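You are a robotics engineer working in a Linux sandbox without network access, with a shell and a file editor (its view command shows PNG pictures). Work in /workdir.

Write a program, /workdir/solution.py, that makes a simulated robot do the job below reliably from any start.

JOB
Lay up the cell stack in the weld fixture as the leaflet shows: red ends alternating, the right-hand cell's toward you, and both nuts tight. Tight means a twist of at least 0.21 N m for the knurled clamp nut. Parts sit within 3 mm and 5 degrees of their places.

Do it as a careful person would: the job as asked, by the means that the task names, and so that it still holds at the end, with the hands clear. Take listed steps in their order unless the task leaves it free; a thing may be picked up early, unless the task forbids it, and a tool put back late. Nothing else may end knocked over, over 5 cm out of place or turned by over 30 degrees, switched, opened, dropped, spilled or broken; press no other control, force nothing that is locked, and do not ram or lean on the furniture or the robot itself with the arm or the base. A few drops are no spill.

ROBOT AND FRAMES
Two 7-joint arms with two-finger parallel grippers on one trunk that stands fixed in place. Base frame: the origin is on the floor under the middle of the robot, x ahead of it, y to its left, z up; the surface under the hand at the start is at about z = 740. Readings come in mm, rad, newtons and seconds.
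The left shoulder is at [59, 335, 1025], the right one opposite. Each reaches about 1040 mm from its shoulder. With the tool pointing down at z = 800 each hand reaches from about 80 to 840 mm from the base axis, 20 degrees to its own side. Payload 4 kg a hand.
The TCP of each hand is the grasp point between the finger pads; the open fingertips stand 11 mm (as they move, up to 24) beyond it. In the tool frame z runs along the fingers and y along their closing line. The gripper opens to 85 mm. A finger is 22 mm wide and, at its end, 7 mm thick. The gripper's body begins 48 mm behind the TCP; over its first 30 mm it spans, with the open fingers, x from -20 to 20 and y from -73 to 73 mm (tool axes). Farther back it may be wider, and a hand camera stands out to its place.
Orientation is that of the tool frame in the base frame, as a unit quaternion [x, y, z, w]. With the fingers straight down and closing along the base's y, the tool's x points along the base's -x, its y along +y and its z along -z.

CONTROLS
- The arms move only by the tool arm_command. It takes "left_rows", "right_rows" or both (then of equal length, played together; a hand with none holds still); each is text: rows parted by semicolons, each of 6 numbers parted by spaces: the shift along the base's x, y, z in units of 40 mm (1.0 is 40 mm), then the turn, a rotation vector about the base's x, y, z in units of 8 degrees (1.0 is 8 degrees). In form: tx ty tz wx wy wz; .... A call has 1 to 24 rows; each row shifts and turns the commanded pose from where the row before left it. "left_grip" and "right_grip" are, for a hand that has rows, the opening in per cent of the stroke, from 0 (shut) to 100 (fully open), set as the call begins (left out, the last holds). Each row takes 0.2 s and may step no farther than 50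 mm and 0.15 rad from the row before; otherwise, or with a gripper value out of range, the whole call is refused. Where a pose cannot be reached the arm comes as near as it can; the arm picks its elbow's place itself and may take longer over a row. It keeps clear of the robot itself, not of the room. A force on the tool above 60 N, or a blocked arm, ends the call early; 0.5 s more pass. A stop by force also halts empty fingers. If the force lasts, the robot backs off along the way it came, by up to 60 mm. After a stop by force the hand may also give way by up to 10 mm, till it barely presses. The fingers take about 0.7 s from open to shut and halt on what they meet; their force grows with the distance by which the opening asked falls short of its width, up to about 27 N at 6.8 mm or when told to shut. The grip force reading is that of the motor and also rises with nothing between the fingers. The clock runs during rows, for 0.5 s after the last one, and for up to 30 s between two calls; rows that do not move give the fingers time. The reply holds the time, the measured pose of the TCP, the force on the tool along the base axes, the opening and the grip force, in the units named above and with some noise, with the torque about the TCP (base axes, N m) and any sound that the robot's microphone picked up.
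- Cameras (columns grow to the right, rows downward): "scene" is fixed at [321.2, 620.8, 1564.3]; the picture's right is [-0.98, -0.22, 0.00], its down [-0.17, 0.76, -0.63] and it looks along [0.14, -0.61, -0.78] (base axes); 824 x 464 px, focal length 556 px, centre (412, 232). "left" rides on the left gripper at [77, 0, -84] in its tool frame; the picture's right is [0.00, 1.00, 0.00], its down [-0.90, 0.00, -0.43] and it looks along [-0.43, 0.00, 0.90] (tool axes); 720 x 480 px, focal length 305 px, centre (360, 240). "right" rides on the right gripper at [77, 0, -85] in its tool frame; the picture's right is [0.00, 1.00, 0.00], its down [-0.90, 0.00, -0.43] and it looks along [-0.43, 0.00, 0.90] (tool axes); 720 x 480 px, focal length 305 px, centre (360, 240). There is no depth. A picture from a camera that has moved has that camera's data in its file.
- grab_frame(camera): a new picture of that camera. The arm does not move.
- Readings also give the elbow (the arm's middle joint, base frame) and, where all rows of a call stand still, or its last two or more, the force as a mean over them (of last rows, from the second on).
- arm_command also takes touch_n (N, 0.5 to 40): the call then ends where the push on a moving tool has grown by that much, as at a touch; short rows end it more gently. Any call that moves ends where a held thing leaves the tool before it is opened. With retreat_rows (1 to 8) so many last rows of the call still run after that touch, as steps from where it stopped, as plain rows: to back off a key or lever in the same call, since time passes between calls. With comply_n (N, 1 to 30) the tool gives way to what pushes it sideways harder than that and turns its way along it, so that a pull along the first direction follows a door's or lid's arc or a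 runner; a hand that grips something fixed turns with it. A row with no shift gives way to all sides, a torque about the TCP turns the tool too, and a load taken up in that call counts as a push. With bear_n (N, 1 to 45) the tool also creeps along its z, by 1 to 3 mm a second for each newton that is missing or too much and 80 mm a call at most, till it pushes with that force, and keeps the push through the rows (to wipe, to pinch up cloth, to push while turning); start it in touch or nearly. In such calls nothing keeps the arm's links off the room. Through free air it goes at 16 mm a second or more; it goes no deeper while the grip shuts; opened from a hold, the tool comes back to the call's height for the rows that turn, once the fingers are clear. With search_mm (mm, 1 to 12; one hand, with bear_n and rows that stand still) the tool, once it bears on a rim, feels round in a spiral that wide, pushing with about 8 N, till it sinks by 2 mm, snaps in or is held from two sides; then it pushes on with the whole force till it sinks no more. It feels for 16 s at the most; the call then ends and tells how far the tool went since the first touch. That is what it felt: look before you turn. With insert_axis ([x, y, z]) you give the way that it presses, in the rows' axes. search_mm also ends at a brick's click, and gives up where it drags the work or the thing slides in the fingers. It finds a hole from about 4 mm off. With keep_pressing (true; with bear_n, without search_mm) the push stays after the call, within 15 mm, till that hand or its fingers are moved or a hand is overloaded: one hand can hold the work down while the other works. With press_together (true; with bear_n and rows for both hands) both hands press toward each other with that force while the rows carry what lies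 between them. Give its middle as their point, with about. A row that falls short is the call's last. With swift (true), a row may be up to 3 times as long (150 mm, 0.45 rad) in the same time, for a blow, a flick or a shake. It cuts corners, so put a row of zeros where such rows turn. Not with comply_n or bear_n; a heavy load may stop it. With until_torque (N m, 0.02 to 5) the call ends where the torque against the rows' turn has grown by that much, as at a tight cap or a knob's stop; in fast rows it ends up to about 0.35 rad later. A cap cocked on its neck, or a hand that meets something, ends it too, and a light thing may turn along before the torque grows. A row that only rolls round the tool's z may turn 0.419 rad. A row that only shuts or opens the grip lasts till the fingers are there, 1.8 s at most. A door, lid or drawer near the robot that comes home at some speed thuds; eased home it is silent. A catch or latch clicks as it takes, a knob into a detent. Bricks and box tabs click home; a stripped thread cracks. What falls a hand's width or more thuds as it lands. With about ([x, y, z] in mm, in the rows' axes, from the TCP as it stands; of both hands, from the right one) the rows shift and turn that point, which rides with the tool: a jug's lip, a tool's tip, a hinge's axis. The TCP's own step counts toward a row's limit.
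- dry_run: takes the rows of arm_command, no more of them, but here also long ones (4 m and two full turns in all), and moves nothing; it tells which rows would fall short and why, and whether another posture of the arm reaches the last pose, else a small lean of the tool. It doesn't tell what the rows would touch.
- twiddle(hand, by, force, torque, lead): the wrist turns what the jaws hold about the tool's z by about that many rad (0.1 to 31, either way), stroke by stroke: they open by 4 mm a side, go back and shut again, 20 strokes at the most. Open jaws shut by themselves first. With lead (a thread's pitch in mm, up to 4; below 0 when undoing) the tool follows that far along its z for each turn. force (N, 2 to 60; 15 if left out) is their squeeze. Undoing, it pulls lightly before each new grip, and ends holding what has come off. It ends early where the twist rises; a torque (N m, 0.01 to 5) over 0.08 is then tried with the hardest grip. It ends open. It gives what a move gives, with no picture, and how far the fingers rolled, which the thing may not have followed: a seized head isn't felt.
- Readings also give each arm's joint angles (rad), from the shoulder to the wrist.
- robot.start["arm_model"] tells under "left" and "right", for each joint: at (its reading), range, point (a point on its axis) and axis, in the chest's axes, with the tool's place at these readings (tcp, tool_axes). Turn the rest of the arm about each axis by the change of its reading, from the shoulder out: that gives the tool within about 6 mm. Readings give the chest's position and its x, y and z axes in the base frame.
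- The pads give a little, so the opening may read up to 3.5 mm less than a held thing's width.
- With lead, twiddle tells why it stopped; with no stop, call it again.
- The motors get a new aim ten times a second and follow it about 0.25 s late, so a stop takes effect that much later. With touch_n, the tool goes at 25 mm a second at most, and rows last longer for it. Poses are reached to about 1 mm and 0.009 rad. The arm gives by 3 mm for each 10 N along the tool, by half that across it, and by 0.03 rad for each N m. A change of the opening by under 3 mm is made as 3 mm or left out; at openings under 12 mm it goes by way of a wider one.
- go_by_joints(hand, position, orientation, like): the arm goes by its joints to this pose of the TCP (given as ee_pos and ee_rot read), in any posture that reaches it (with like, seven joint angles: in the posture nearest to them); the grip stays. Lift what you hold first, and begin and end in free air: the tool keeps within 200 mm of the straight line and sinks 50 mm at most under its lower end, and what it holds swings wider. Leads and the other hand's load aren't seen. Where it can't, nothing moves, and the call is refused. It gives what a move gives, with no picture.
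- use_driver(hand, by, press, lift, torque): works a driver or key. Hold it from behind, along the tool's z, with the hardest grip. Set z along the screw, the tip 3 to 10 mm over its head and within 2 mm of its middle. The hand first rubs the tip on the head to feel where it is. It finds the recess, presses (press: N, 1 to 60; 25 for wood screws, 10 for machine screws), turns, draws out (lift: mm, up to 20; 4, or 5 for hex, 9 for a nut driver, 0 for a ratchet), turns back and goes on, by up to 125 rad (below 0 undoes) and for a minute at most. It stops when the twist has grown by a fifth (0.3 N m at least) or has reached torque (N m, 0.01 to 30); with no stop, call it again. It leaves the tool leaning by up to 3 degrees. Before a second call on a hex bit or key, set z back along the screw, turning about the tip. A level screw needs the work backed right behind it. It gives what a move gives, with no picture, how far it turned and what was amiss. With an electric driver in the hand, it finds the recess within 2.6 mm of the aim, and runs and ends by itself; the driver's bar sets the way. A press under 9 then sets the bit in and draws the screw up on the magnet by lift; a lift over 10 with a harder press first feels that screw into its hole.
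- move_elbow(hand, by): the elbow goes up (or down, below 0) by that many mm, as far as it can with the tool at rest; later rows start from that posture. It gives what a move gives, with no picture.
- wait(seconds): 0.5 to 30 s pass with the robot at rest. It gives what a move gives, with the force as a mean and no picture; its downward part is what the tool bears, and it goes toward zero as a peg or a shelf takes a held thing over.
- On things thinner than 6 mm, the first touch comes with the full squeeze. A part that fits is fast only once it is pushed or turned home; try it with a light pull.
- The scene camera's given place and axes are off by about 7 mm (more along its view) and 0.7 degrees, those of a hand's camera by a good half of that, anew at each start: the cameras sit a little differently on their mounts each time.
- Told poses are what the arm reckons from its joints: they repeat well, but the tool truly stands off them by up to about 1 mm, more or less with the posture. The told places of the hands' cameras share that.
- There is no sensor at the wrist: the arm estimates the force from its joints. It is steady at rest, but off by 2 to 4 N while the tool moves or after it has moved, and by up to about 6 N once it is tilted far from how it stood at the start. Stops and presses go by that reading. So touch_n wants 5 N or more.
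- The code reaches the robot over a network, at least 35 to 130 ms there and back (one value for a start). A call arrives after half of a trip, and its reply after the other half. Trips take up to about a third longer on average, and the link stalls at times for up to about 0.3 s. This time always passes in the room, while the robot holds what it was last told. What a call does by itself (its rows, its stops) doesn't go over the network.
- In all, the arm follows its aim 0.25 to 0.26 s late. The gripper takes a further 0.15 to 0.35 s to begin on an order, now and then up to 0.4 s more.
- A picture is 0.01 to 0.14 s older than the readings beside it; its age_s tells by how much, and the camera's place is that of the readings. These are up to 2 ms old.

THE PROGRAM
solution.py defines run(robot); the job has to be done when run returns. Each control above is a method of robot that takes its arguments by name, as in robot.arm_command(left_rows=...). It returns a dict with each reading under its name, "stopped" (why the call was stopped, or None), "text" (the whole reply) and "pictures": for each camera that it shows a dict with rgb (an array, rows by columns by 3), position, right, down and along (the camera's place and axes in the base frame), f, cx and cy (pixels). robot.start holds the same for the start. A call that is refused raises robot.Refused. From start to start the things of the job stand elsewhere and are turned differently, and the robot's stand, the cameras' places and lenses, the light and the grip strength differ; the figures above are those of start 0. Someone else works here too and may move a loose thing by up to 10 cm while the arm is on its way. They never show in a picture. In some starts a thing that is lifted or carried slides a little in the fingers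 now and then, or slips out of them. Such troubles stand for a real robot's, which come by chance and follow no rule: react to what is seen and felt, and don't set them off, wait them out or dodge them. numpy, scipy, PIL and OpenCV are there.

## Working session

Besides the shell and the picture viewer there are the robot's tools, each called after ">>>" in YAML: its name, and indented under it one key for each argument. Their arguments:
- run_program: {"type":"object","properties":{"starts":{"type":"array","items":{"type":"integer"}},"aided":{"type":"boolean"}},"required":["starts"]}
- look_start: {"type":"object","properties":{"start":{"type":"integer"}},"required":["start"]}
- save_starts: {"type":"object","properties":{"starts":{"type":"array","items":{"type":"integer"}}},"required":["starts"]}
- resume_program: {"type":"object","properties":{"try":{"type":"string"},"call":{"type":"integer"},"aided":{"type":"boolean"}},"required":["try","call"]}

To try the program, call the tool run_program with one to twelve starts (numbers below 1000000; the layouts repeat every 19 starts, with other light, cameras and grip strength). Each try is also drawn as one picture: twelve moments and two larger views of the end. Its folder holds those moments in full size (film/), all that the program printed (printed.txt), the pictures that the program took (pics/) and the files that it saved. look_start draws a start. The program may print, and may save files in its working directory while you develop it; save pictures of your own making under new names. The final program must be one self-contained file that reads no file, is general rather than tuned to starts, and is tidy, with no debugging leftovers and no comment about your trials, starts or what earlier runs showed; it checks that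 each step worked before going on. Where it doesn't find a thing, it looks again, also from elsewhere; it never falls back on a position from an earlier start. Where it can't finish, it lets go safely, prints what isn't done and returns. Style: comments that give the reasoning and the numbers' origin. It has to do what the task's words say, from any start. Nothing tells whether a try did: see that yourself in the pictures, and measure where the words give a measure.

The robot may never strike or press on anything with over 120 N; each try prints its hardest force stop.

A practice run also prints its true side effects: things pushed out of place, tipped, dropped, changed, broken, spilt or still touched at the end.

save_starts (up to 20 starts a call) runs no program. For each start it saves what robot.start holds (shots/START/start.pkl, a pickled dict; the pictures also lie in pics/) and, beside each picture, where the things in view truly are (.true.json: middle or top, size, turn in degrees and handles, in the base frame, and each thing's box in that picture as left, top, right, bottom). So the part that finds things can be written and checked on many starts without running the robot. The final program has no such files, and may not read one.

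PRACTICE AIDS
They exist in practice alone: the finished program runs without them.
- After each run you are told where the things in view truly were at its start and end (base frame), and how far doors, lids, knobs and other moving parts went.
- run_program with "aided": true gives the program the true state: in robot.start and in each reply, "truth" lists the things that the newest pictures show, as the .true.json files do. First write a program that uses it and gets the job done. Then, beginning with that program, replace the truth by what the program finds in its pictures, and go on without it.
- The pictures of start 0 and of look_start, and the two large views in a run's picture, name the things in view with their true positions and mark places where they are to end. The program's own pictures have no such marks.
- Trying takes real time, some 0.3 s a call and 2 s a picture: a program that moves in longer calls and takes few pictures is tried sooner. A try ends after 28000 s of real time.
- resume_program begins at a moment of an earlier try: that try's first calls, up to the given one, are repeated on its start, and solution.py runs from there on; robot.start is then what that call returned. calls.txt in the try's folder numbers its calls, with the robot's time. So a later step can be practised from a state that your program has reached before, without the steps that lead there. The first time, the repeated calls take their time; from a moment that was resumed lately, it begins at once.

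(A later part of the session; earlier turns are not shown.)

View /workdir/v/m.png

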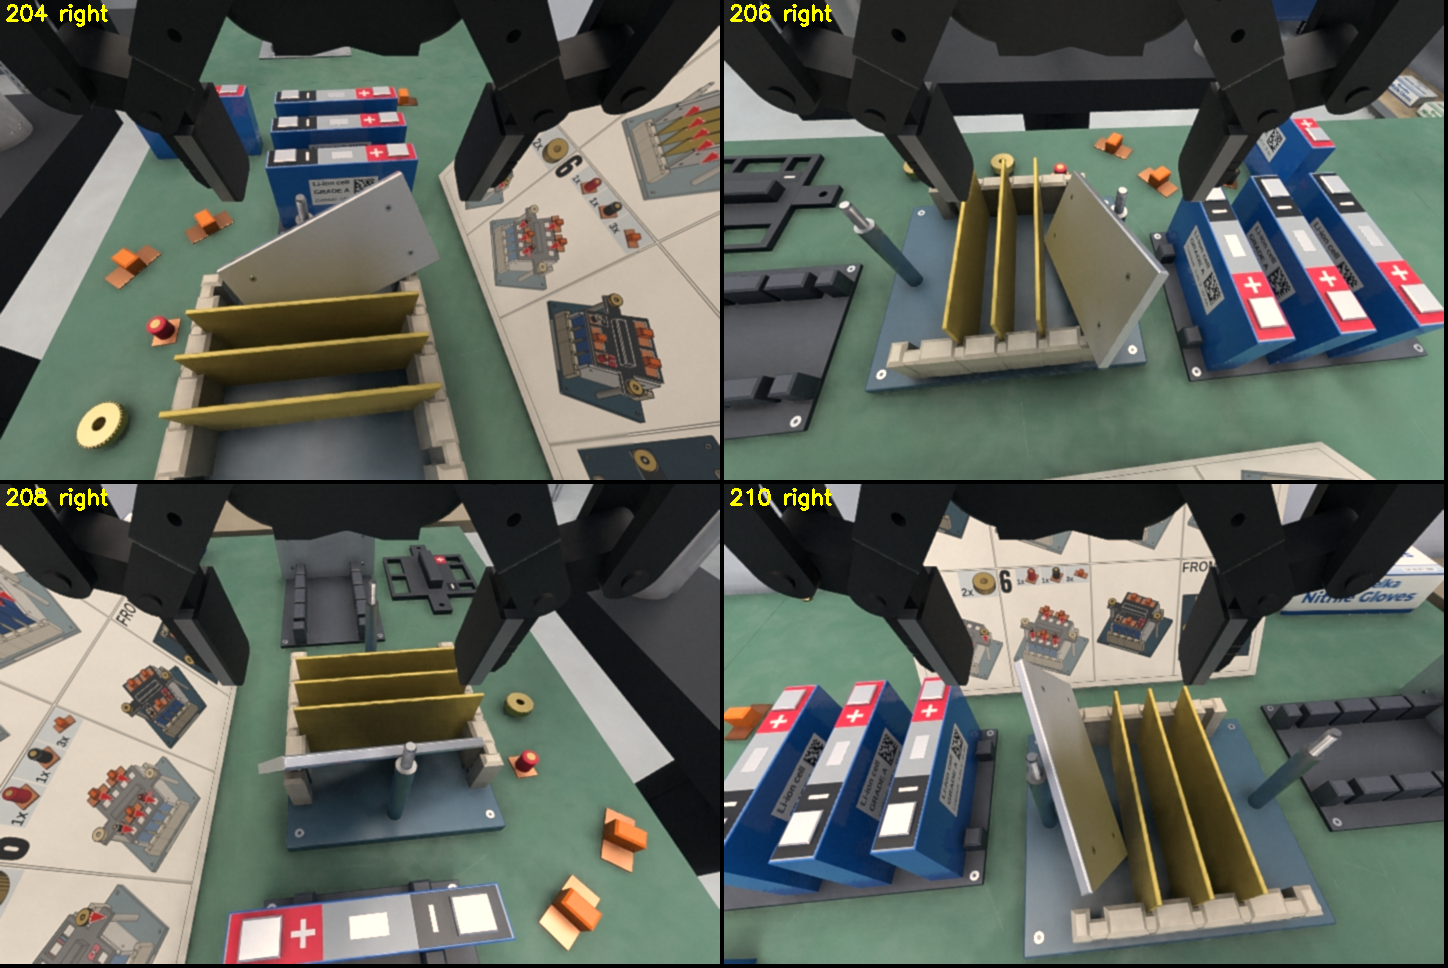

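```bash
cd /workdir/dev; ls; wc -l p*.py; cat p50*.py
```

```text
base.py
build.py
cv.py
dimfit.py
dims.py
e1.py
e2.py
e3.py
e4.py
e5.py
ed.py
fall.py
lg.sh
lib.py
lint.py
mkresume.py
mont.py
old_p20.txt
p10_core.py
p20_shape.py
p30_kinds.py
p40_view.py
p50_hand.py
p60_bench.py
p65_fallen.py
p70_plan.py
p80_job.py
p90_dbg.py
replay.py
resume_extra.py
t1.py
t10.py
t11.py
t12.py
t13.py
t14.py
t15.py
t2.py
t20.py
t21.py
t22.py
t23.py
t24.py
t25.py
t26.py
t27.py
t28.py
t29.py
t3.py
t30.py
t31.py
t32.py
t33.py
t34.py
t35.py
t36.py
t37.py
t4.py
t40.py
t41.py
t42.py
t43.py
t43b.py
t44.py
t45.py
t46.py
t47.py
t48.py
t49.py
t5.py
t50.py
t51.py
t52.py
t53.py
t54.py
t55.py
t56.py
t6.py
t7.py
t8.py
t9.py
tape.py
tp.py
v0.py
v1.py
x_drop.py
x_one.py
x_post.py
    73 p10_core.py
   208 p20_shape.py
   257 p30_kinds.py
   147 p40_view.py
   235 p50_hand.py
   293 p60_bench.py
   141 p65_fallen.py
   453 p70_plan.py
   570 p80_job.py
    83 p90_dbg.py
  2460 total


# ---------------------------------------------------------------- the arms

class Trouble(Exception):
    """A step did not work out as it should."""


class FellShort(Trouble):
    """An arm's joints did not get it to its aim."""


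DOWN = pose(pitch=180)
UPPER_ARM, FOREARM, WRIST = 421.0, 314.0, 309.5     # shoulder, elbow, wrist, TCP (from arm_model)
ARM = UPPER_ARM + FOREARM - 15                      # the elbow is never quite straight
OPEN = 85.0
CLEAR_Z = BENCH_Z + 150     # 20 mm over the studs and the finished stack
# The last joint turns the tool through 350 degrees from the forearm's line. The elbow swings
# outward more readily than inward, which puts the middle of that a little under a half turn.
MID_TURN = 167.5
# A hand rests out of the other's way and higher than the leaflet, with its upper arm well off the
# vertical, where the shoulder could flip. The joint angles are those with the elbow straight up.
REST, REST_JOINTS = (450, 480, 1080, 0, 0, 90), [-0.35, 0.25, 0.0, 1.45, 0.0, 1.44, 1.92]


def stance(numbers):
    """A tool pose from its place, its lean (a level rotation vector) and its turn, in degrees."""
    return nudge([*numbers[:5], 0]) @ pose(yaw=numbers[5]) @ DOWN


class Hand:
    """One arm. Its aim is kept in the frame of its own camera's pictures, so that what is seen
    can be commanded directly, whatever the told poses are off by."""

    def __init__(self, robot, side):
        self.robot, self.side = robot, side
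        self.sign = 1 if side == 'left' else -1
        self.shoulder = np.array([59, 335 * self.sign, 1025.0])
        self.rest = stance(np.multiply(REST, (1, self.sign) * 3))
        self.errors = np.zeros(12)          # see View.correct
        self.told_error = np.zeros(3)
        self.far_x = math.inf               # it crosses the bench no farther out than this
        self.load = self.hold = None        # the thing it holds, and the tool's pose in that thing's frame
        self.held_width = 0.0
        self.note(robot.start)
        self.aim = self.tool

    def note(self, reply):
        self.reply = reply
        self.width = reply[self.side + '_width']
        self.joints = np.degrees(reply[self.side + '_joint angles'])
        self.force = np.array(reply[self.side + '_wrist_force'], float)  # dbg

    @property
    def tool(self):
        """The measured pose of the TCP."""
        T = pose(self.reply[self.side + '_ee_pos'] + self.told_error)
        T[:3, :3] = Rotation.from_quat(self.reply[self.side + '_ee_rot']).as_matrix()
        return T

    def numbers(self, T, near=None):
        """The inverse of stance, with the turn counted near a given one, or else so that the last
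        joint is within its range. The forearm points some 30 degrees inward as a rule."""
        axis = np.cross(-Z, T[:3, 2])
        lean = axis / max(norm(axis), 1e-9) * math.degrees(math.atan2(norm(axis), -T[2, 2]))
        near = self.sign * (self.turn(T) - 30) if near is None else near
        return np.array([*T[:3, 3], *lean[:2], near + wrap(yaw_of(nudge([0, 0, 0, *-lean]) @ T) - near)])

    @property
    def stand(self):
        """The numbers of the aim, with the turn counted as the last joint is wound now."""
        return self.numbers(self.aim, self.sign * (150 - self.joints[6]))

    def slack(self, T, mass=0.0):
        """By how many mm a tool pose is within the arm's length and, with a load of so many kg,
        within its strength: the shoulder stalls at a moment of about 3500 kg mm, toward which the
        arm's own 4.2 kg count at the wrist (three quarters) and at the TCP."""
        tool = T[:3, 3] - self.shoulder
        wrist = tool - WRIST * T[:3, 2]
        moment = 3.13 * norm(wrist[:2]) + (1.04 + mass) * norm(tool[:2])
        return min(ARM - norm(wrist), (3400 - moment) / 4.2)

    def turn(self, T):
        """The tool's turn from the forearm as seen along the tool, with the elbow straight up."""
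        wrist = T[:3, 3] - WRIST * T[:3, 2] - self.shoulder
        way, far = unit(wrist), norm(wrist)
        along = (UPPER_ARM ** 2 - FOREARM ** 2 + far ** 2) / (2 * far)
        elbow = along * way + math.sqrt(max(UPPER_ARM ** 2 - along ** 2, 0)) * unit(Z - way * way[2])
        x, y, _ = (wrist - elbow) @ T[:3, :3]
        return MID_TURN + wrap(self.sign * math.degrees(math.atan2(-y, -x)) - MID_TURN)

    def turn_left(self, T):
        """About how many degrees the last joint is from the nearer end of its range."""
        return MID_TURN - abs(self.turn(T) - MID_TURN)

    def in_reach(self, T, about, mass=0.0, most=60):
        """The pose leant about a point, wrist toward the shoulder, till the arm is long enough."""
        axis = unit(np.cross(T[:3, 2], about - self.shoulder))
        for lean in range(most + 1):
            leant = nudge([*about, *axis * lean]) @ shifted(T, -about)
            if self.slack(leant, mass) >= 0:
                break
        return leant

    def aloft(self, T):
        """The pose over T at which the fingers and their load clear all that is on the bench."""
        bulk = solids([(make_gripper(round(self.width)), np.eye(4))] + ([(self.load.kind, inv(self.hold))] if self.load else []))
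        for _ in range(3):
            T = shifted(T, max(0, CLEAR_Z - bounds(moved(bulk, T))[0][:, 2].min()) * Z)
            T = self.in_reach(T, T[:3, 3], self.load.kind.mass if self.load else 0)
        return T

    def path(self, goals, pace):
        """Poses, one for each row, from the aim through goals given as numbers. A leg starts and
        ends gently; a row is at most pace mm long, and turns by a fifth as many degrees."""
        poses = [self.aim]
        for a, b in zip([self.stand, *goals], goals):
            length = max(norm(b[:3] - a[:3]), 5 * norm(b[3:] - a[3:])) / pace
            count = math.ceil(length) + (2 if length > 1.3 else 1)
            steps = np.minimum(np.minimum(np.arange(count), np.arange(count)[::-1]) + 1, 2)
            poses += [stance(a + (b - a) * share) for share in np.cumsum(steps) / steps.sum()]
        return poses

    @staticmethod
    def rows(poses):
        return ';'.join(' '.join('%.6f' % n for n in (*(b[:3, 3] - a[:3, 3]) / 40, *turn_of(b @ inv(a)) / 8))
                        for a, b in zip(poses, poses[1:]))

    def command(self, poses, width=None, **options):
        """Plays the poses as rows. Tells whether they ran to their end."""
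        if width is not None:
            options[self.side + '_grip'] = float(np.clip(100 * width / OPEN, 0, 100))
        for i in range(0, len(poses) - 1, 24):
            part = poses[i:i + 25]
            self.note(self.robot.arm_command(**{self.side + '_rows': self.rows(part)}, **options))
            self.aim = part[-1]
            if self.reply['stopped']:
                self.aim = self.tool
            if self.load and self.lost_load():
                raise Trouble('the %s slipped out of the fingers' % self.load.kind.name)
            if self.reply['stopped']:
                return False
        return True

    def lost_load(self):
        return self.width < self.held_width - 2

    def follow(self, poses, width=None):
        """Goes through free air, and checks that it got there."""
        if not self.command(poses, width):
            raise Trouble('the %s arm was stopped: %s' % (self.side, self.reply['stopped']))
        miss = inv(self.aim) @ self.tool
        if norm(miss[:3, 3]) > 8 or norm(turn_of(miss)) > 3:
            log('  SHORT', self.side, self.numbers(self.aim), show(miss), self.joints)  # dbg
            self.aim = self.tool
            raise FellShort('the %s arm fell short of its aim' % self.side)

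    def line(self, goal, pace):
        """The path to a pose close by, turning the short way round."""
        return self.path([self.numbers(goal, self.stand[5])], pace)

    def move(self, goal, pace=30.0, width=None):
        self.follow(self.line(goal, pace), width)

    def feel(self, goal, force=7.0, pace=4.0):
        """Goes slowly toward a pose, and tells whether it touched something on the way."""
        return not self.command(self.line(goal, pace), touch_n=force)

    def cross(self, goal, width):
        """Goes to over a pose at a clear height. A long way or turn keeps off the leaflet."""
        ends = self.stand, self.numbers(self.aloft(goal), self.numbers(goal)[5])
        long = norm((ends[1] - ends[0])[[0, 1, 5]] * (1, 1, 2)) > 120
        way = [np.r_[self.far_x, end[1:]] for end in ends if long and end[0] > self.far_x]
        self.follow([self.aim] + [self.aloft(T) for T in self.path([*way, ends[1]], 33.0)[1:]], width)

    def travel(self, goal, width=None):
        """Goes up, across and down to a pose; the fingers change their opening up there."""
        change = self.numbers(goal, self.stand[5]) - self.stand
        if width is None and norm(change[:2]) < 10 and norm(change[3:]) < 10:
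            self.move(goal)
            return
        if norm(self.aloft(self.aim) - self.aim) > 1:
            self.move(self.aloft(self.aim))
        if self.twisted:
            self.untwist()
        try:
            self.cross(goal, width)
        except FellShort:
            self.untwist()
            self.cross(goal, width)
        if norm(self.aim - goal) > 1:
            self.move(goal)

    @property
    def twisted(self):
        """Whether the shoulder or the wrist has flipped over, which leaves it little range."""
        return np.abs(self.joints[[0, 2, 4]]).max() > 100

    def untwist(self):
        """Goes to rest by the joints. That way may sag by 50 mm, so it starts from high up."""
        log('  UNTWIST', self.side, self.joints, self.stand, self.load.kind.name if self.load else '')  # dbg
        with contextlib.suppress(FellShort):
            self.move(self.aloft(shifted(self.aim, max(REST[2] - self.aim[2, 3], 0) * Z)))
        if self.aloft(shifted(self.aim, -50 * Z))[2, 3] > self.aim[2, 3] - 49:
            raise Trouble('the %s arm could not be raised' % self.side)
        self.note(self.robot.go_by_joints(hand=self.side, position=self.rest[:3, 3].tolist(), like=REST_JOINTS,
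                                          orientation=Rotation.from_matrix(self.rest[:3, :3]).as_quat().tolist()))
        self.aim = self.tool
        log('  untwisted', self.joints, self.stand)  # dbg

    def grip(self, width):
        self.command([self.aim] * 2, width)

    def allows(self, goals):
        """Asks the robot whether its joints can follow a way through these poses."""
        poses = self.path([self.numbers(goal) for goal in goals], 400.0)
        with contextlib.suppress(self.robot.Refused):       # a way that is too long to be asked about
            return 'fall short' not in self.robot.dry_run(**{self.side + '_rows': self.rows(poses[:25])})['text']
        return True

    def picture(self):
        view = View(self.robot.grab_frame(camera=self.side)['pictures'][self.side], self.width, self.errors)
        self.told_error = self.told_error + view.tool[:3, 3] - self.tool[:3, 3]
        self.aim = view.tool
        if self.load:
            self.load.pose = view.tool @ inv(self.hold)
        return view

    def overlooking(self, target, height, yaw, lean=0.0):
        """A pose from which the camera, so many mm above a point, has it in the open part of its
        picture, between the fingers and the near edge."""
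        T = pose(yaw=yaw) @ pose(pitch=-lean) @ DOWN
        sight = T[:3, :3] @ MOUNT[:3, :3] @ (0, -0.2, 1)
        T = shifted(T, target + sight * height / sight[2] - T[:3, :3] @ MOUNT[:3, 3])
        return self.aloft(self.in_reach(T, target))
```

```bash
cd /workdir/dev; cat p80*.py | head -420
```

```text
# ---------------------------------------------------------------- the job

class Job:
    def __init__(self, robot):
        self.robot = robot
        self.hands = [Hand(robot, 'right'), Hand(robot, 'left')]
        self.bench = Bench()
        self.steps = make_steps()
        self.places = [place for step in self.steps for place in step]
        self.fixture = None
        self.busy = None        # the hand that is out over the bench
        self.move = None        # the move that it is making

    # ------------------------------------------------------------ looking round

    def park(self, hand):
        hand.travel(hand.rest, OPEN)

    def other(self, hand):
        return self.hands[hand is self.hands[0]]

    def use(self, hand):
        """Only one hand is over the bench at a time."""
        if self.busy is not hand:
            self.park(self.other(hand))
        self.busy = hand
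        if hand.twisted:
            self.park(hand)

    def look(self, hand, target, height, yaw, lean=0.0):
        """A picture of a point. It is of use even if the arm doesn't quite get there."""
        self.use(hand)
        for more in range(0, 200, 30):
            T = hand.overlooking(target, height + more, yaw, lean)
            if not self.bench.of(LEAFLET) or clearance([T], (OPEN,), solids(self.bench.others())) > 8:
                break
        with contextlib.suppress(Trouble):
            hand.travel(T, OPEN)
        return hand.picture()

    def spot_fixture(self, views):
        """The fixture's rough pose from these pictures, or else from new ones of the bench."""
        stations = [(hand, np.array([x, 150 * hand.sign, BENCH_Z])) for x in (550, 400, 700) for hand in self.hands]
        while True:
            found = [one for view in views for one in guesses(view, FIXTURE, BENCH_Z, np.arange(-28, 29, 4), 1)]
            log('spot', [(round(s, 2), show(T)) for s, T in found])  # dbg
            if found:
                return max(found, key=lambda one: one[0])[1]
            if not stations:
                raise Trouble('the weld fixture is not to be seen')
            views = [self.look(*stations.pop(0), 380, 0)]

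    def calibrate(self, hand, T):
        """Measures a hand's camera against the fixture, seen from three sides. A right fit
        meets about 0.7 of the edges."""
        for turn in (0, 15, 30):
            views = [self.look(hand, carry(T, (0, 0, 30)), 260, hand.sign * (yaw + turn), lean)
                     for yaw, lean in ((5, 15), (90, 0), (180, -20))]
            errors, T, quality = calibrate(views, self.spot_fixture(views[::-1][:1 + turn]))
            log('calibrated', hand.side, errors, quality, show(T))  # dbg
            if quality > 0.5:
                break
        else:
            raise Trouble('the weld fixture could not be measured')
        if self.fixture is None:
            self.fixture = Thing(FIXTURE, pose((*T[:2, 3], BENCH_Z), yaw_of(T)), loose=False)
            self.bench.things.append(self.fixture)
        hand.errors = np.r_[errors, self.fixture.pose[:3, 3] - T[:3, 3]]
        for view in views:
            view.correct(hand.errors)
        return views

    def sweep(self, hand, turn=0):
        """Pictures of a hand's half of the bench: behind the fixture, the rack, and the front."""
        s, middle = hand.sign, self.fixture.pose[:3, 3]
        back, front = ((200, 420), (420, 170)) if s > 0 else ((0, -260), (-290, -60))
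        stations = [((120, y, 0), 320, 180 - turn, -22) for y in back] + [((40, 270 * s, 50), 290, 5 + turn, 0)]
        stations += [((-150, y, 0), 320, 5 + turn, -8) for y in front]
        return [self.look(hand, middle + at, height, s * yaw, lean) for at, height, yaw, lean in stations]

    def survey(self):
        T = self.spot_fixture([View(self.robot.start['pictures'][hand.side], OPEN, hand.errors) for hand in self.hands])
        views = []
        for hand in self.hands:
            views += self.calibrate(hand, T) + self.sweep(hand)
            T = self.fixture.pose
        self.bench.take_in(views)
        for rack in RACKS:
            self.bench.add_rack(rack, views)
        self.bench.add_leaflet(T)
        for hand in self.hands:
            hand.far_x = T[0, 3] + 120

    def search_round(self, kind, near):
        """Looks at a spot from four sides for a missing thing, standing or fallen. A true sighting
        of a fallen one scores 0.3 to 0.6, others up to 0.2; one far off the spot is looked at again."""
        for last in (False, True):
            hand = min(self.hands, key=lambda hand: norm(hand.shoulder - near) - 120 * (hand is self.busy))
            views = [self.look(hand, near, 280, hand.sign * yaw, 11) for yaw in (275, 185, 95, 5)]
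            self.bench.take_in(views)
            if kind not in self.bench.missing():
                return
            score, thing = fallen_sighting(views, kind, self.bench, near, 180)
            log('  sighting', kind.name, near, round(score, 2), show(thing.pose), 'TRUTH', true_near(views[-1].truth, kind, thing.pose) or true_all(views[-1].truth, kind))  # dbg
            if score > 0.26 and (last or norm(thing.middle[:2] - near[:2]) < 70):
                self.bench.things.append(thing)
                return
            if score < 0.15:
                return
            near = np.r_[thing.middle[:2], BENCH_Z]

    def search(self, kind):
        """Looks for a missing thing where one was lost, and then all over the bench."""
        bench = self.bench
        while bench.lost[kind] and kind in bench.missing():
            self.search_round(kind, bench.lost[kind].pop())
        for turn in (0, 70):
            if kind in bench.missing():
                views = [view for hand in self.hands for view in self.sweep(hand, turn)]
                bench.take_in(views)
                for spot in hunches(views, kind, bench):
                    if kind in bench.missing():
                        self.search_round(kind, spot)
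        bench.lost[kind].clear()

    # ------------------------------------------------------------ taking up

    def inspect(self, move):
        """Looks at a standing thing from close above, and tells whether all there is as was planned for."""
        hand, thing = move.hand, move.thing
        before, known = thing.pose, list(self.bench.things)
        yaw = hand.numbers(pick_pose(hand, move.grasp, before))[5]
        # From a little to one side, a tall thing shows its face, and with that its lean.
        aside = pose(yaw=yaw)[:3, 1] * (55 if thing.kind.height > 50 else 0)
        aside *= np.sign(aside @ (hand.shoulder - thing.top))
        thing.views = [self.look(hand, thing.top + aside, 200, yaw, min(max(move.grasp.lean, -12), 12))]
        self.bench.check(thing.views, thing, close=True)
        self.bench.take_in(thing.views)
        change = inv(before) @ thing.pose
        log('  inspect', self.bench.things == known, show(change))  # dbg
        return self.bench.things == known and norm(change[:3, 3]) < 5 and norm(turn_of(change)) < 5

    def approach(self, move):
        """Brings the open fingers close to a thing, and measures it once more from there."""
        hand, grasp, thing = move.hand, move.grasp, move.thing
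        kind, views = thing.kind, thing.views
        self.bench.stir(thing)
        hand.travel(pick_pose(hand, grasp, thing.pose) @ grasp.way[0], opening(grasp.span, PICK_PLAY))
        close = hand.picture()
        spread = (1.5, 1.5, 1.5, 1, 1, 1) if move.rescue else known_spread(kind)
        T, edges = settle([*views, close], kind, thing.pose, spread, 2.5, self.bench.others(thing))
        log('  hover', edges, round(colour_at(close, kind, T, True), 2), show(inv(thing.pose) @ T), show(T))  # dbg
        in_sight = not move.rescue and self.bench.uncovered(close, thing).mean() > 0.7
        if in_sight and edges[-1] * colour_at(close, kind, T, alone=True) < 0.25:
            raise Trouble('the %s is no longer where it was' % kind.name)
        thing.pose = move.origin = T

    def grab(self, move):
        """Feels the open fingers round a thing, and shuts them."""
        hand, grasp, thing = move.hand, move.grasp, move.thing
        tool = pick_pose(hand, grasp, thing.pose)
        way = [tool @ step for step in grasp.way]
        hand.move(way[0] @ pose(-3 * grasp.out))
        for n, goal in enumerate(way[1:]):
            if hand.feel(goal, 15.0 if n else 7.0) and (inv(goal) @ hand.tool)[:3, 3] @ grasp.out > 2.5:
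                hand.move(way[0])
                raise Trouble('the fingers met something beside the %s' % thing.kind.name)
            log('  way', bool(hand.reply['stopped']), show(inv(goal) @ hand.tool), hand.force) if move.rescue else 0  # dbg
        if grasp.sink and not hand.reply['stopped']:
            hand.feel(way[-1] @ pose(-grasp.sink * grasp.out), 5.0, 1.0)
        hand.grip(0)
        log('  gripped', hand.width, hand.reply[hand.side + '_finger_force'], hand.force, show(inv(tool) @ hand.tool))  # dbg
        # On these hard things the pads give by 1 mm at the most; a bridge may also turn between them.
        if not grasp.width - (4 if thing.kind is BRIDGE else 2) < hand.width < grasp.span + 2.5:
            self.back_out(move)
            raise Trouble('the fingers did not shut on the %s as they should' % thing.kind.name)
        hand.hold = grasp.squared(grasp.pose @ inv(thing.pose @ grasp.pick) @ hand.tool)
        hand.load, hand.held_width, thing.loose = thing, min(hand.width, grasp.width), False

    def back_out(self, move):
        """Leaves a thing as it was, after the fingers have shut on it."""
        hand, grasp = move.hand, move.grasp
        hand.load = None
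        hand.grip(opening(max(grasp.span, hand.width), PICK_PLAY))
        hand.move(hand.aim @ grasp.way[0])

    def lift(self, move):
        """A fallen thing may be caught under something, so it is lifted by feel."""
        hand, thing = move.hand, move.thing
        if not move.rescue:
            hand.move(shifted(hand.aim, 30 * Z), 10.0)
            return
        planner, start = Planner(self.hands, self.bench, thing), hand.aim
        if hand.feel(shifted(start, planner.way_out(move.grasp)), 16 + 10 * thing.kind.mass):
            hand.feel(start)
            self.back_out(move)
            thing.loose = True
            raise Trouble('the %s is caught on something' % thing.kind.name)
        note('lifted', move, hand.picture())  # dbg
        move.origin = planner.refuge(hand, move.grasp, move.origin)

    def stand_up(self, move):
        """Tips a lying cell upright, bearing down a little so that its foot stays on the mat."""
        hand, arc = move.hand, rising(move.origin)
        hand.follow([hand.aim] + [shifted(T @ hand.hold, -min(n / 2, 1.5) * Z) for n, T in enumerate(arc)])
        self.let_go(move, arc[-1])

    def shove(self, thing):
        """Pushes a thing that the fingers can't get round, if there is a way to."""
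        for cost, hand, width, first, last, press in Planner(self.hands, self.bench, thing).pushes()[:12]:
            self.use(hand)
            if hand.allows([hand.aloft(first), first, last, hand.aloft(last)]):
                log('SHOVE', thing.kind.name, hand.side, round(cost, 1), width, press, hand.numbers(first), hand.numbers(last))  # dbg
                self.bench.snags.append(first)
                self.bench.stir(thing)
                hand.travel(shifted(first, 30 * Z), width)
                if press:
                    hand.feel(shifted(first, -32 * Z))
                    hand.command(hand.line(shifted(hand.aim, (last - first)[:3, 3]), 3.0), bear_n=press)
                elif not hand.feel(first):
                    hand.feel(last, 14 + 10 * thing.kind.mass)
                log('  shoved', hand.reply['stopped'], hand.numbers(hand.aim), hand.force)  # dbg
                thing.pose = shifted(thing.pose, (hand.tool - first)[:3, 3] * (1, 1, 0))
                # Where the tool was aimed shows only once it is free again.
                hand.command(hand.line(shifted(hand.aim, 20 * Z if press else 6 * unit((first - last)[:3, 3])), 8.0))
                hand.aim = hand.tool
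                hand.move(hand.aloft(hand.aim), 15.0)
                return

    # ------------------------------------------------------------ handing over

    def meet(self, move):
        """Holds the thing out where the other hand can take it, and gives that hand's move."""
        giver, taker = move.hand, self.other(move.hand)
        planner = Planner(self.hands, self.bench, move.thing)
        for _, T, taking in planner.meetings(giver, giver.hold, giver.width, planner.takings(taker, move.place))[:12]:
            take, leave = T @ taking.grasp.pose, taking.goal @ taking.grasp.pose
            log('  meeting', show(T), gshow(taking.grasp), giver.numbers(T @ giver.hold), taker.numbers(take))  # dbg
            if giver.allows([giver.aloft(giver.aim), T @ giver.hold]):
                giver.travel(T @ giver.hold)
                if taker.allows([take @ pose((0, 0, -100)), take]):
                    taking.origin = planner.refuge(taker, taking.grasp, move.origin)
                    return taking
        raise Trouble('the %s could not be handed over' % move.thing.kind.name)

    def hand_over(self, move):
        """Gives the thing to the other hand. As it may have swung in the first one, it is
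        measured from there and from two places on the other's way."""
        taking = self.meet(move)
        giver, taker, thing, grasp = move.hand, taking.hand, move.thing, taking.grasp
        views, fingers = [giver.picture()], [(make_fingers(giver.width), giver.tool)]
        take = thing.pose @ grasp.pose
        aside = -60 * np.sign((inv(take) @ giver.tool @ pose((0, 0, -100)))[1, 3])
        try:
            for go, step, reach in ((taker.travel, pose((0, aside, -100)), 10), (taker.move, grasp.way[0] @ pose(10 * grasp.out), 3)):
                go(thing.pose @ grasp.pose @ step, width=grasp.width + 20)
                views.append(taker.picture())
                thing.pose, edges = tumbled_fit(views, thing.kind, thing.pose, reach, fingers)
                log('  offered', round(edges, 2), show(inv(giver.tool @ inv(giver.hold)) @ thing.pose), 'TRUTH', true_near(views[-1].truth, thing.kind, thing.pose))  # dbg
            giver.hold = inv(thing.pose) @ giver.tool
            self.grab(taking)
        except Trouble:
            self.withdraw(taker)
            raise
        self.busy, self.move, giver.load = taker, taking, None
        giver.grip(opening(move.grasp.width, 20))
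        self.withdraw(giver)
        return taking

    def withdraw(self, hand):
        hand.move(hand.aim @ pose((0, 0, -100)), 15.0)
        self.park(hand)

    # ------------------------------------------------------------ setting down

    def gauge(self, move, view):
        """Measures how the thing sits in the fingers."""
        hand, thing = move.hand, move.thing
        T = held_pose(view, thing.kind, thing.pose, move.grasp.frame)
        log('  in hand', show(inv(thing.pose @ move.grasp.frame) @ T @ move.grasp.frame), 'w', hand.width)  # dbg
        note('gauge', move, view, out=T)  # dbg
        thing.pose, hand.hold = T, inv(T) @ view.tool

    def witness(self, move):
        """Has the other hand look at a held sheet or cell from the side. Its own camera sees it
        end on, and can hardly tell how far along it is held."""
        hand, other, thing = move.hand, self.other(move.hand), move.thing
        hand.travel(hand.aloft(move.goal @ hand.hold))
        hand.picture()
        with contextlib.suppress(Trouble):
            other.travel(other.overlooking(thing.middle, 140, 270 * other.sign, 48), OPEN)
        view = other.picture()
        self.park(other)
        T = side_pose(view, thing.kind, thing.pose, move.grasp.frame, [(make_fingers(hand.width), hand.tool)])
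        log('  witness', show(inv(thing.pose @ move.grasp.frame) @ T @ move.grasp.frame), 'TRUTH', true_near(view.truth, thing.kind, T))  # dbg
        note('witness', move, view, out=T)  # dbg
        hand.hold = move.grasp.squared(inv(T) @ hand.tool)

    def sight(self, move):
        """Takes a picture, and from it measures both the thing and its goal, so that the
        camera's and the arm's errors drop out. The busbars go by the carrier's windows."""
        view = move.hand.picture()
        # Close over the comb, a sheet's foot can't be told from the slot behind it.
        if move.thing.kind not in SHEETS:
            self.gauge(move, view)
        anchor = self.bench.of(CARRIER)[0] if move.thing.kind in BUSBARS else self.fixture
        T, (edges,) = settle([view], anchor.kind, anchor.pose, (1, 1, 1, 0.1, 0.1, 0.2), 2, self.bench.others(anchor),
                             pose(carry(anchor.pose, (0, 0, 60 * (anchor.kind is FIXTURE)))))
        seen = T @ inv(self.fixture.pose @ pose((0, 0, CARRIER_Z * (anchor.kind is CARRIER)))) @ move.goal
        log('  anchor', round(edges, 2), show(inv(move.goal) @ seen), 'miss', show(inv(seen) @ move.thing.pose))  # dbg
        return seen

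    def let_go(self, move, T, loose=True):
        """Opens the fingers from a thing that is to rest at T, and draws them off it."""
        hand, grasp = move.hand, move.grasp
        move.thing.pose, move.thing.loose, hand.load = T, loose, None
        hand.grip(opening(grasp.width, PUT_PLAY))
        hand.move(hand.aim @ pose((grasp.depth + 10) * grasp.out), 8.0)

    def set_down(self, move, T):
        """Sets a thing on the mat, or back in its rack, and lets go when that bears it."""
        hand = move.hand
        hand.travel(shifted(T @ hand.hold, 45 * Z))
        self.gauge(move, hand.picture())
        hand.move(shifted(T @ hand.hold, 35 * Z))
        hand.feel(shifted(T @ hand.hold, -4 * Z))
        log('  set down', show(inv(T) @ hand.tool @ inv(hand.hold)), hand.force)  # dbg
        self.let_go(move, T)

    def line_up(self, move, offset):
        """Brings the thing to just over its guides, and gives its goal as seen from there."""
        hand, entry = move.hand, move.place.entry
        # A sheet first stops where the camera sees its foot against the fixture's plain floor.
        first = (move.goal @ move.grasp.frame)[:3, :3] @ ((35, 0, 30) if move.thing.kind in SHEETS else (0, 0, 20))
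        hand.travel(shifted(move.goal @ hand.hold, first + entry * Z))
        self.gauge(move, hand.picture())
        seen = shifted(move.goal, offset)
        # Small moves end up to 1 mm off, so it closes in till one ends well.
        for height in (12, 8, 5, 3):
            hand.move(shifted(seen @ hand.hold, (entry + height) * Z))
            seen = shifted(self.sight(move), offset)
            miss = inv(seen) @ move.thing.pose
            if height < 12 and norm(miss[:2, 3]) < 0.5 and tilt_of(miss) < 0.5:
                break
        return seen

    def insert(self, move):
        """Feeds a thing into its place by feel. If it catches, it is lifted, measured again and
        tried a little to one side."""
        hand, place, kind = move.hand, move.place, move.thing.kind
        obstacles = solids(self.bench.others(move.thing))
        widths = move.grasp.width, opening(move.grasp.width, PUT_PLAY)
        for n, (dx, dy) in enumerate(((0, 0), (0, 0), (0, 0.8), (0, -0.8), (1.2, 0), (-1.2, 0), (2.5, 0), (-2.5, 0))):
            if kind in (*SHEETS, CELL) and (n in (1, 4) or n == 0 and move.rescue):
                self.witness(move)
            seen = self.line_up(move, (dx, dy, 0))
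            # Beside a neighbour the fingers can't follow a cell to the floor; it slides the last bit.
            short = next((z for z in range(25) if kind is not CELL
                          or clearance([shifted(move.goal @ hand.hold, z * Z)], widths, obstacles) > 1), 25)
            hand.feel(shifted(seen @ hand.hold, (short or -3) * Z), 8.0)
            left = (inv(seen) @ hand.tool @ inv(hand.hold))[2, 3]
            log('  fed', bool(hand.reply['stopped']), 'short', short, show(inv(seen) @ hand.tool @ inv(hand.hold)), hand.force)  # dbg
            if left < short + min(place.entry / 2, 6):
                break
            log('  CAUGHT')  # dbg
            hand.move(shifted(hand.aim, (place.entry + 20 - left) * Z), 8.0)
        else:
            raise Trouble('the %s did not go in' % place.name)
        place.move = move
        if kind is NUT:
            self.tighten(move)
        self.let_go(move, shifted(move.goal, -place.thread * Z), loose=False)

    def twiddle(self, hand, by, torque):
        """Turns a nut down, and tells whether the twist rose. The stud is M8, so 1.25 mm a turn."""
        hand.note(self.robot.twiddle(hand=hand.side, by=by, force=20, torque=torque, lead=1.25))
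        hand.aim = hand.tool
        log('  twiddle', torque, hand.reply.get('fingers rolled'), hand.reply['stopped'], hand.numbers(hand.aim))  # dbg
        return bool(hand.reply['stopped'])

    def tighten(self, move):
        """Spins a nut down till it stops twice running at 0.3 N m. As the wrist's reading of a twist
        can be 0.2 N m off, it then gets a last turn up to 0.45 N m or till the pads slip."""
        hand, stops = move.hand, []
        hand.load = None
        tight = shifted(move.goal @ move.grasp.pose, -move.place.thread * Z)
        while len(stops) < 8 and stops[-2:] != [True, True]:
            stops.append(self.twiddle(hand, 31, 0.3))
            # The open fingers go back onto the stud's axis, 3 mm up for the turns of the next call.
            level = pose(tight[:3, 3] + 3 * Z, yaw_of(hand.aim)) @ DOWN
            hand.follow([hand.aim, level, level])
        self.twiddle(hand, 1.5, 0.45)

    def press(self, move):
        """Pushes a thing that stands proud down into its guides, one finger each side of its middle."""
        hand, thing = move.hand, move.thing
        tools = [thing.pose @ pose((0, 0, thing.kind.height + fingertip(45)), yaw_of(move.grasp.side) + turn) @ DOWN
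                 for turn in (90, -90)]
        tool = min(tools, key=lambda tool: strain(hand, tool, thing.kind))
        hand.travel(shifted(tool, 8 * Z), 45)
        hand.feel(shifted(tool, (move.goal[2, 3] - thing.pose[2, 3] - 4) * Z), 14.0)
        hand.move(shifted(hand.aim, 25 * Z))

    def seated(self, move):
        """Looks whether a thing sits in its place, and measures it."""
        hand, thing, place = move.hand, move.thing, move.place
        seat = min(place.seats(self.fixture.pose), key=lambda T: norm(turn_of(inv(T) @ thing.pose)))
        self.use(hand)
        yaw = hand.numbers(move.goal @ move.grasp.pose)[5]
        thing.views = [self.look(hand, thing.top + pose(yaw=yaw)[:3, 1] * aside, 170, yaw) for aside in (-45, 45)]
        return self.bench.seated(thing, seat, place.entry + place.thread)

    def confirm(self, move):
        """Checks a thing in its place, and helps it home if it stands proud. If it doesn't get
        there, it counts as loose again."""
        place, thing = move.place, move.thing
        for attempt in range(3):
            if self.seated(move):
```

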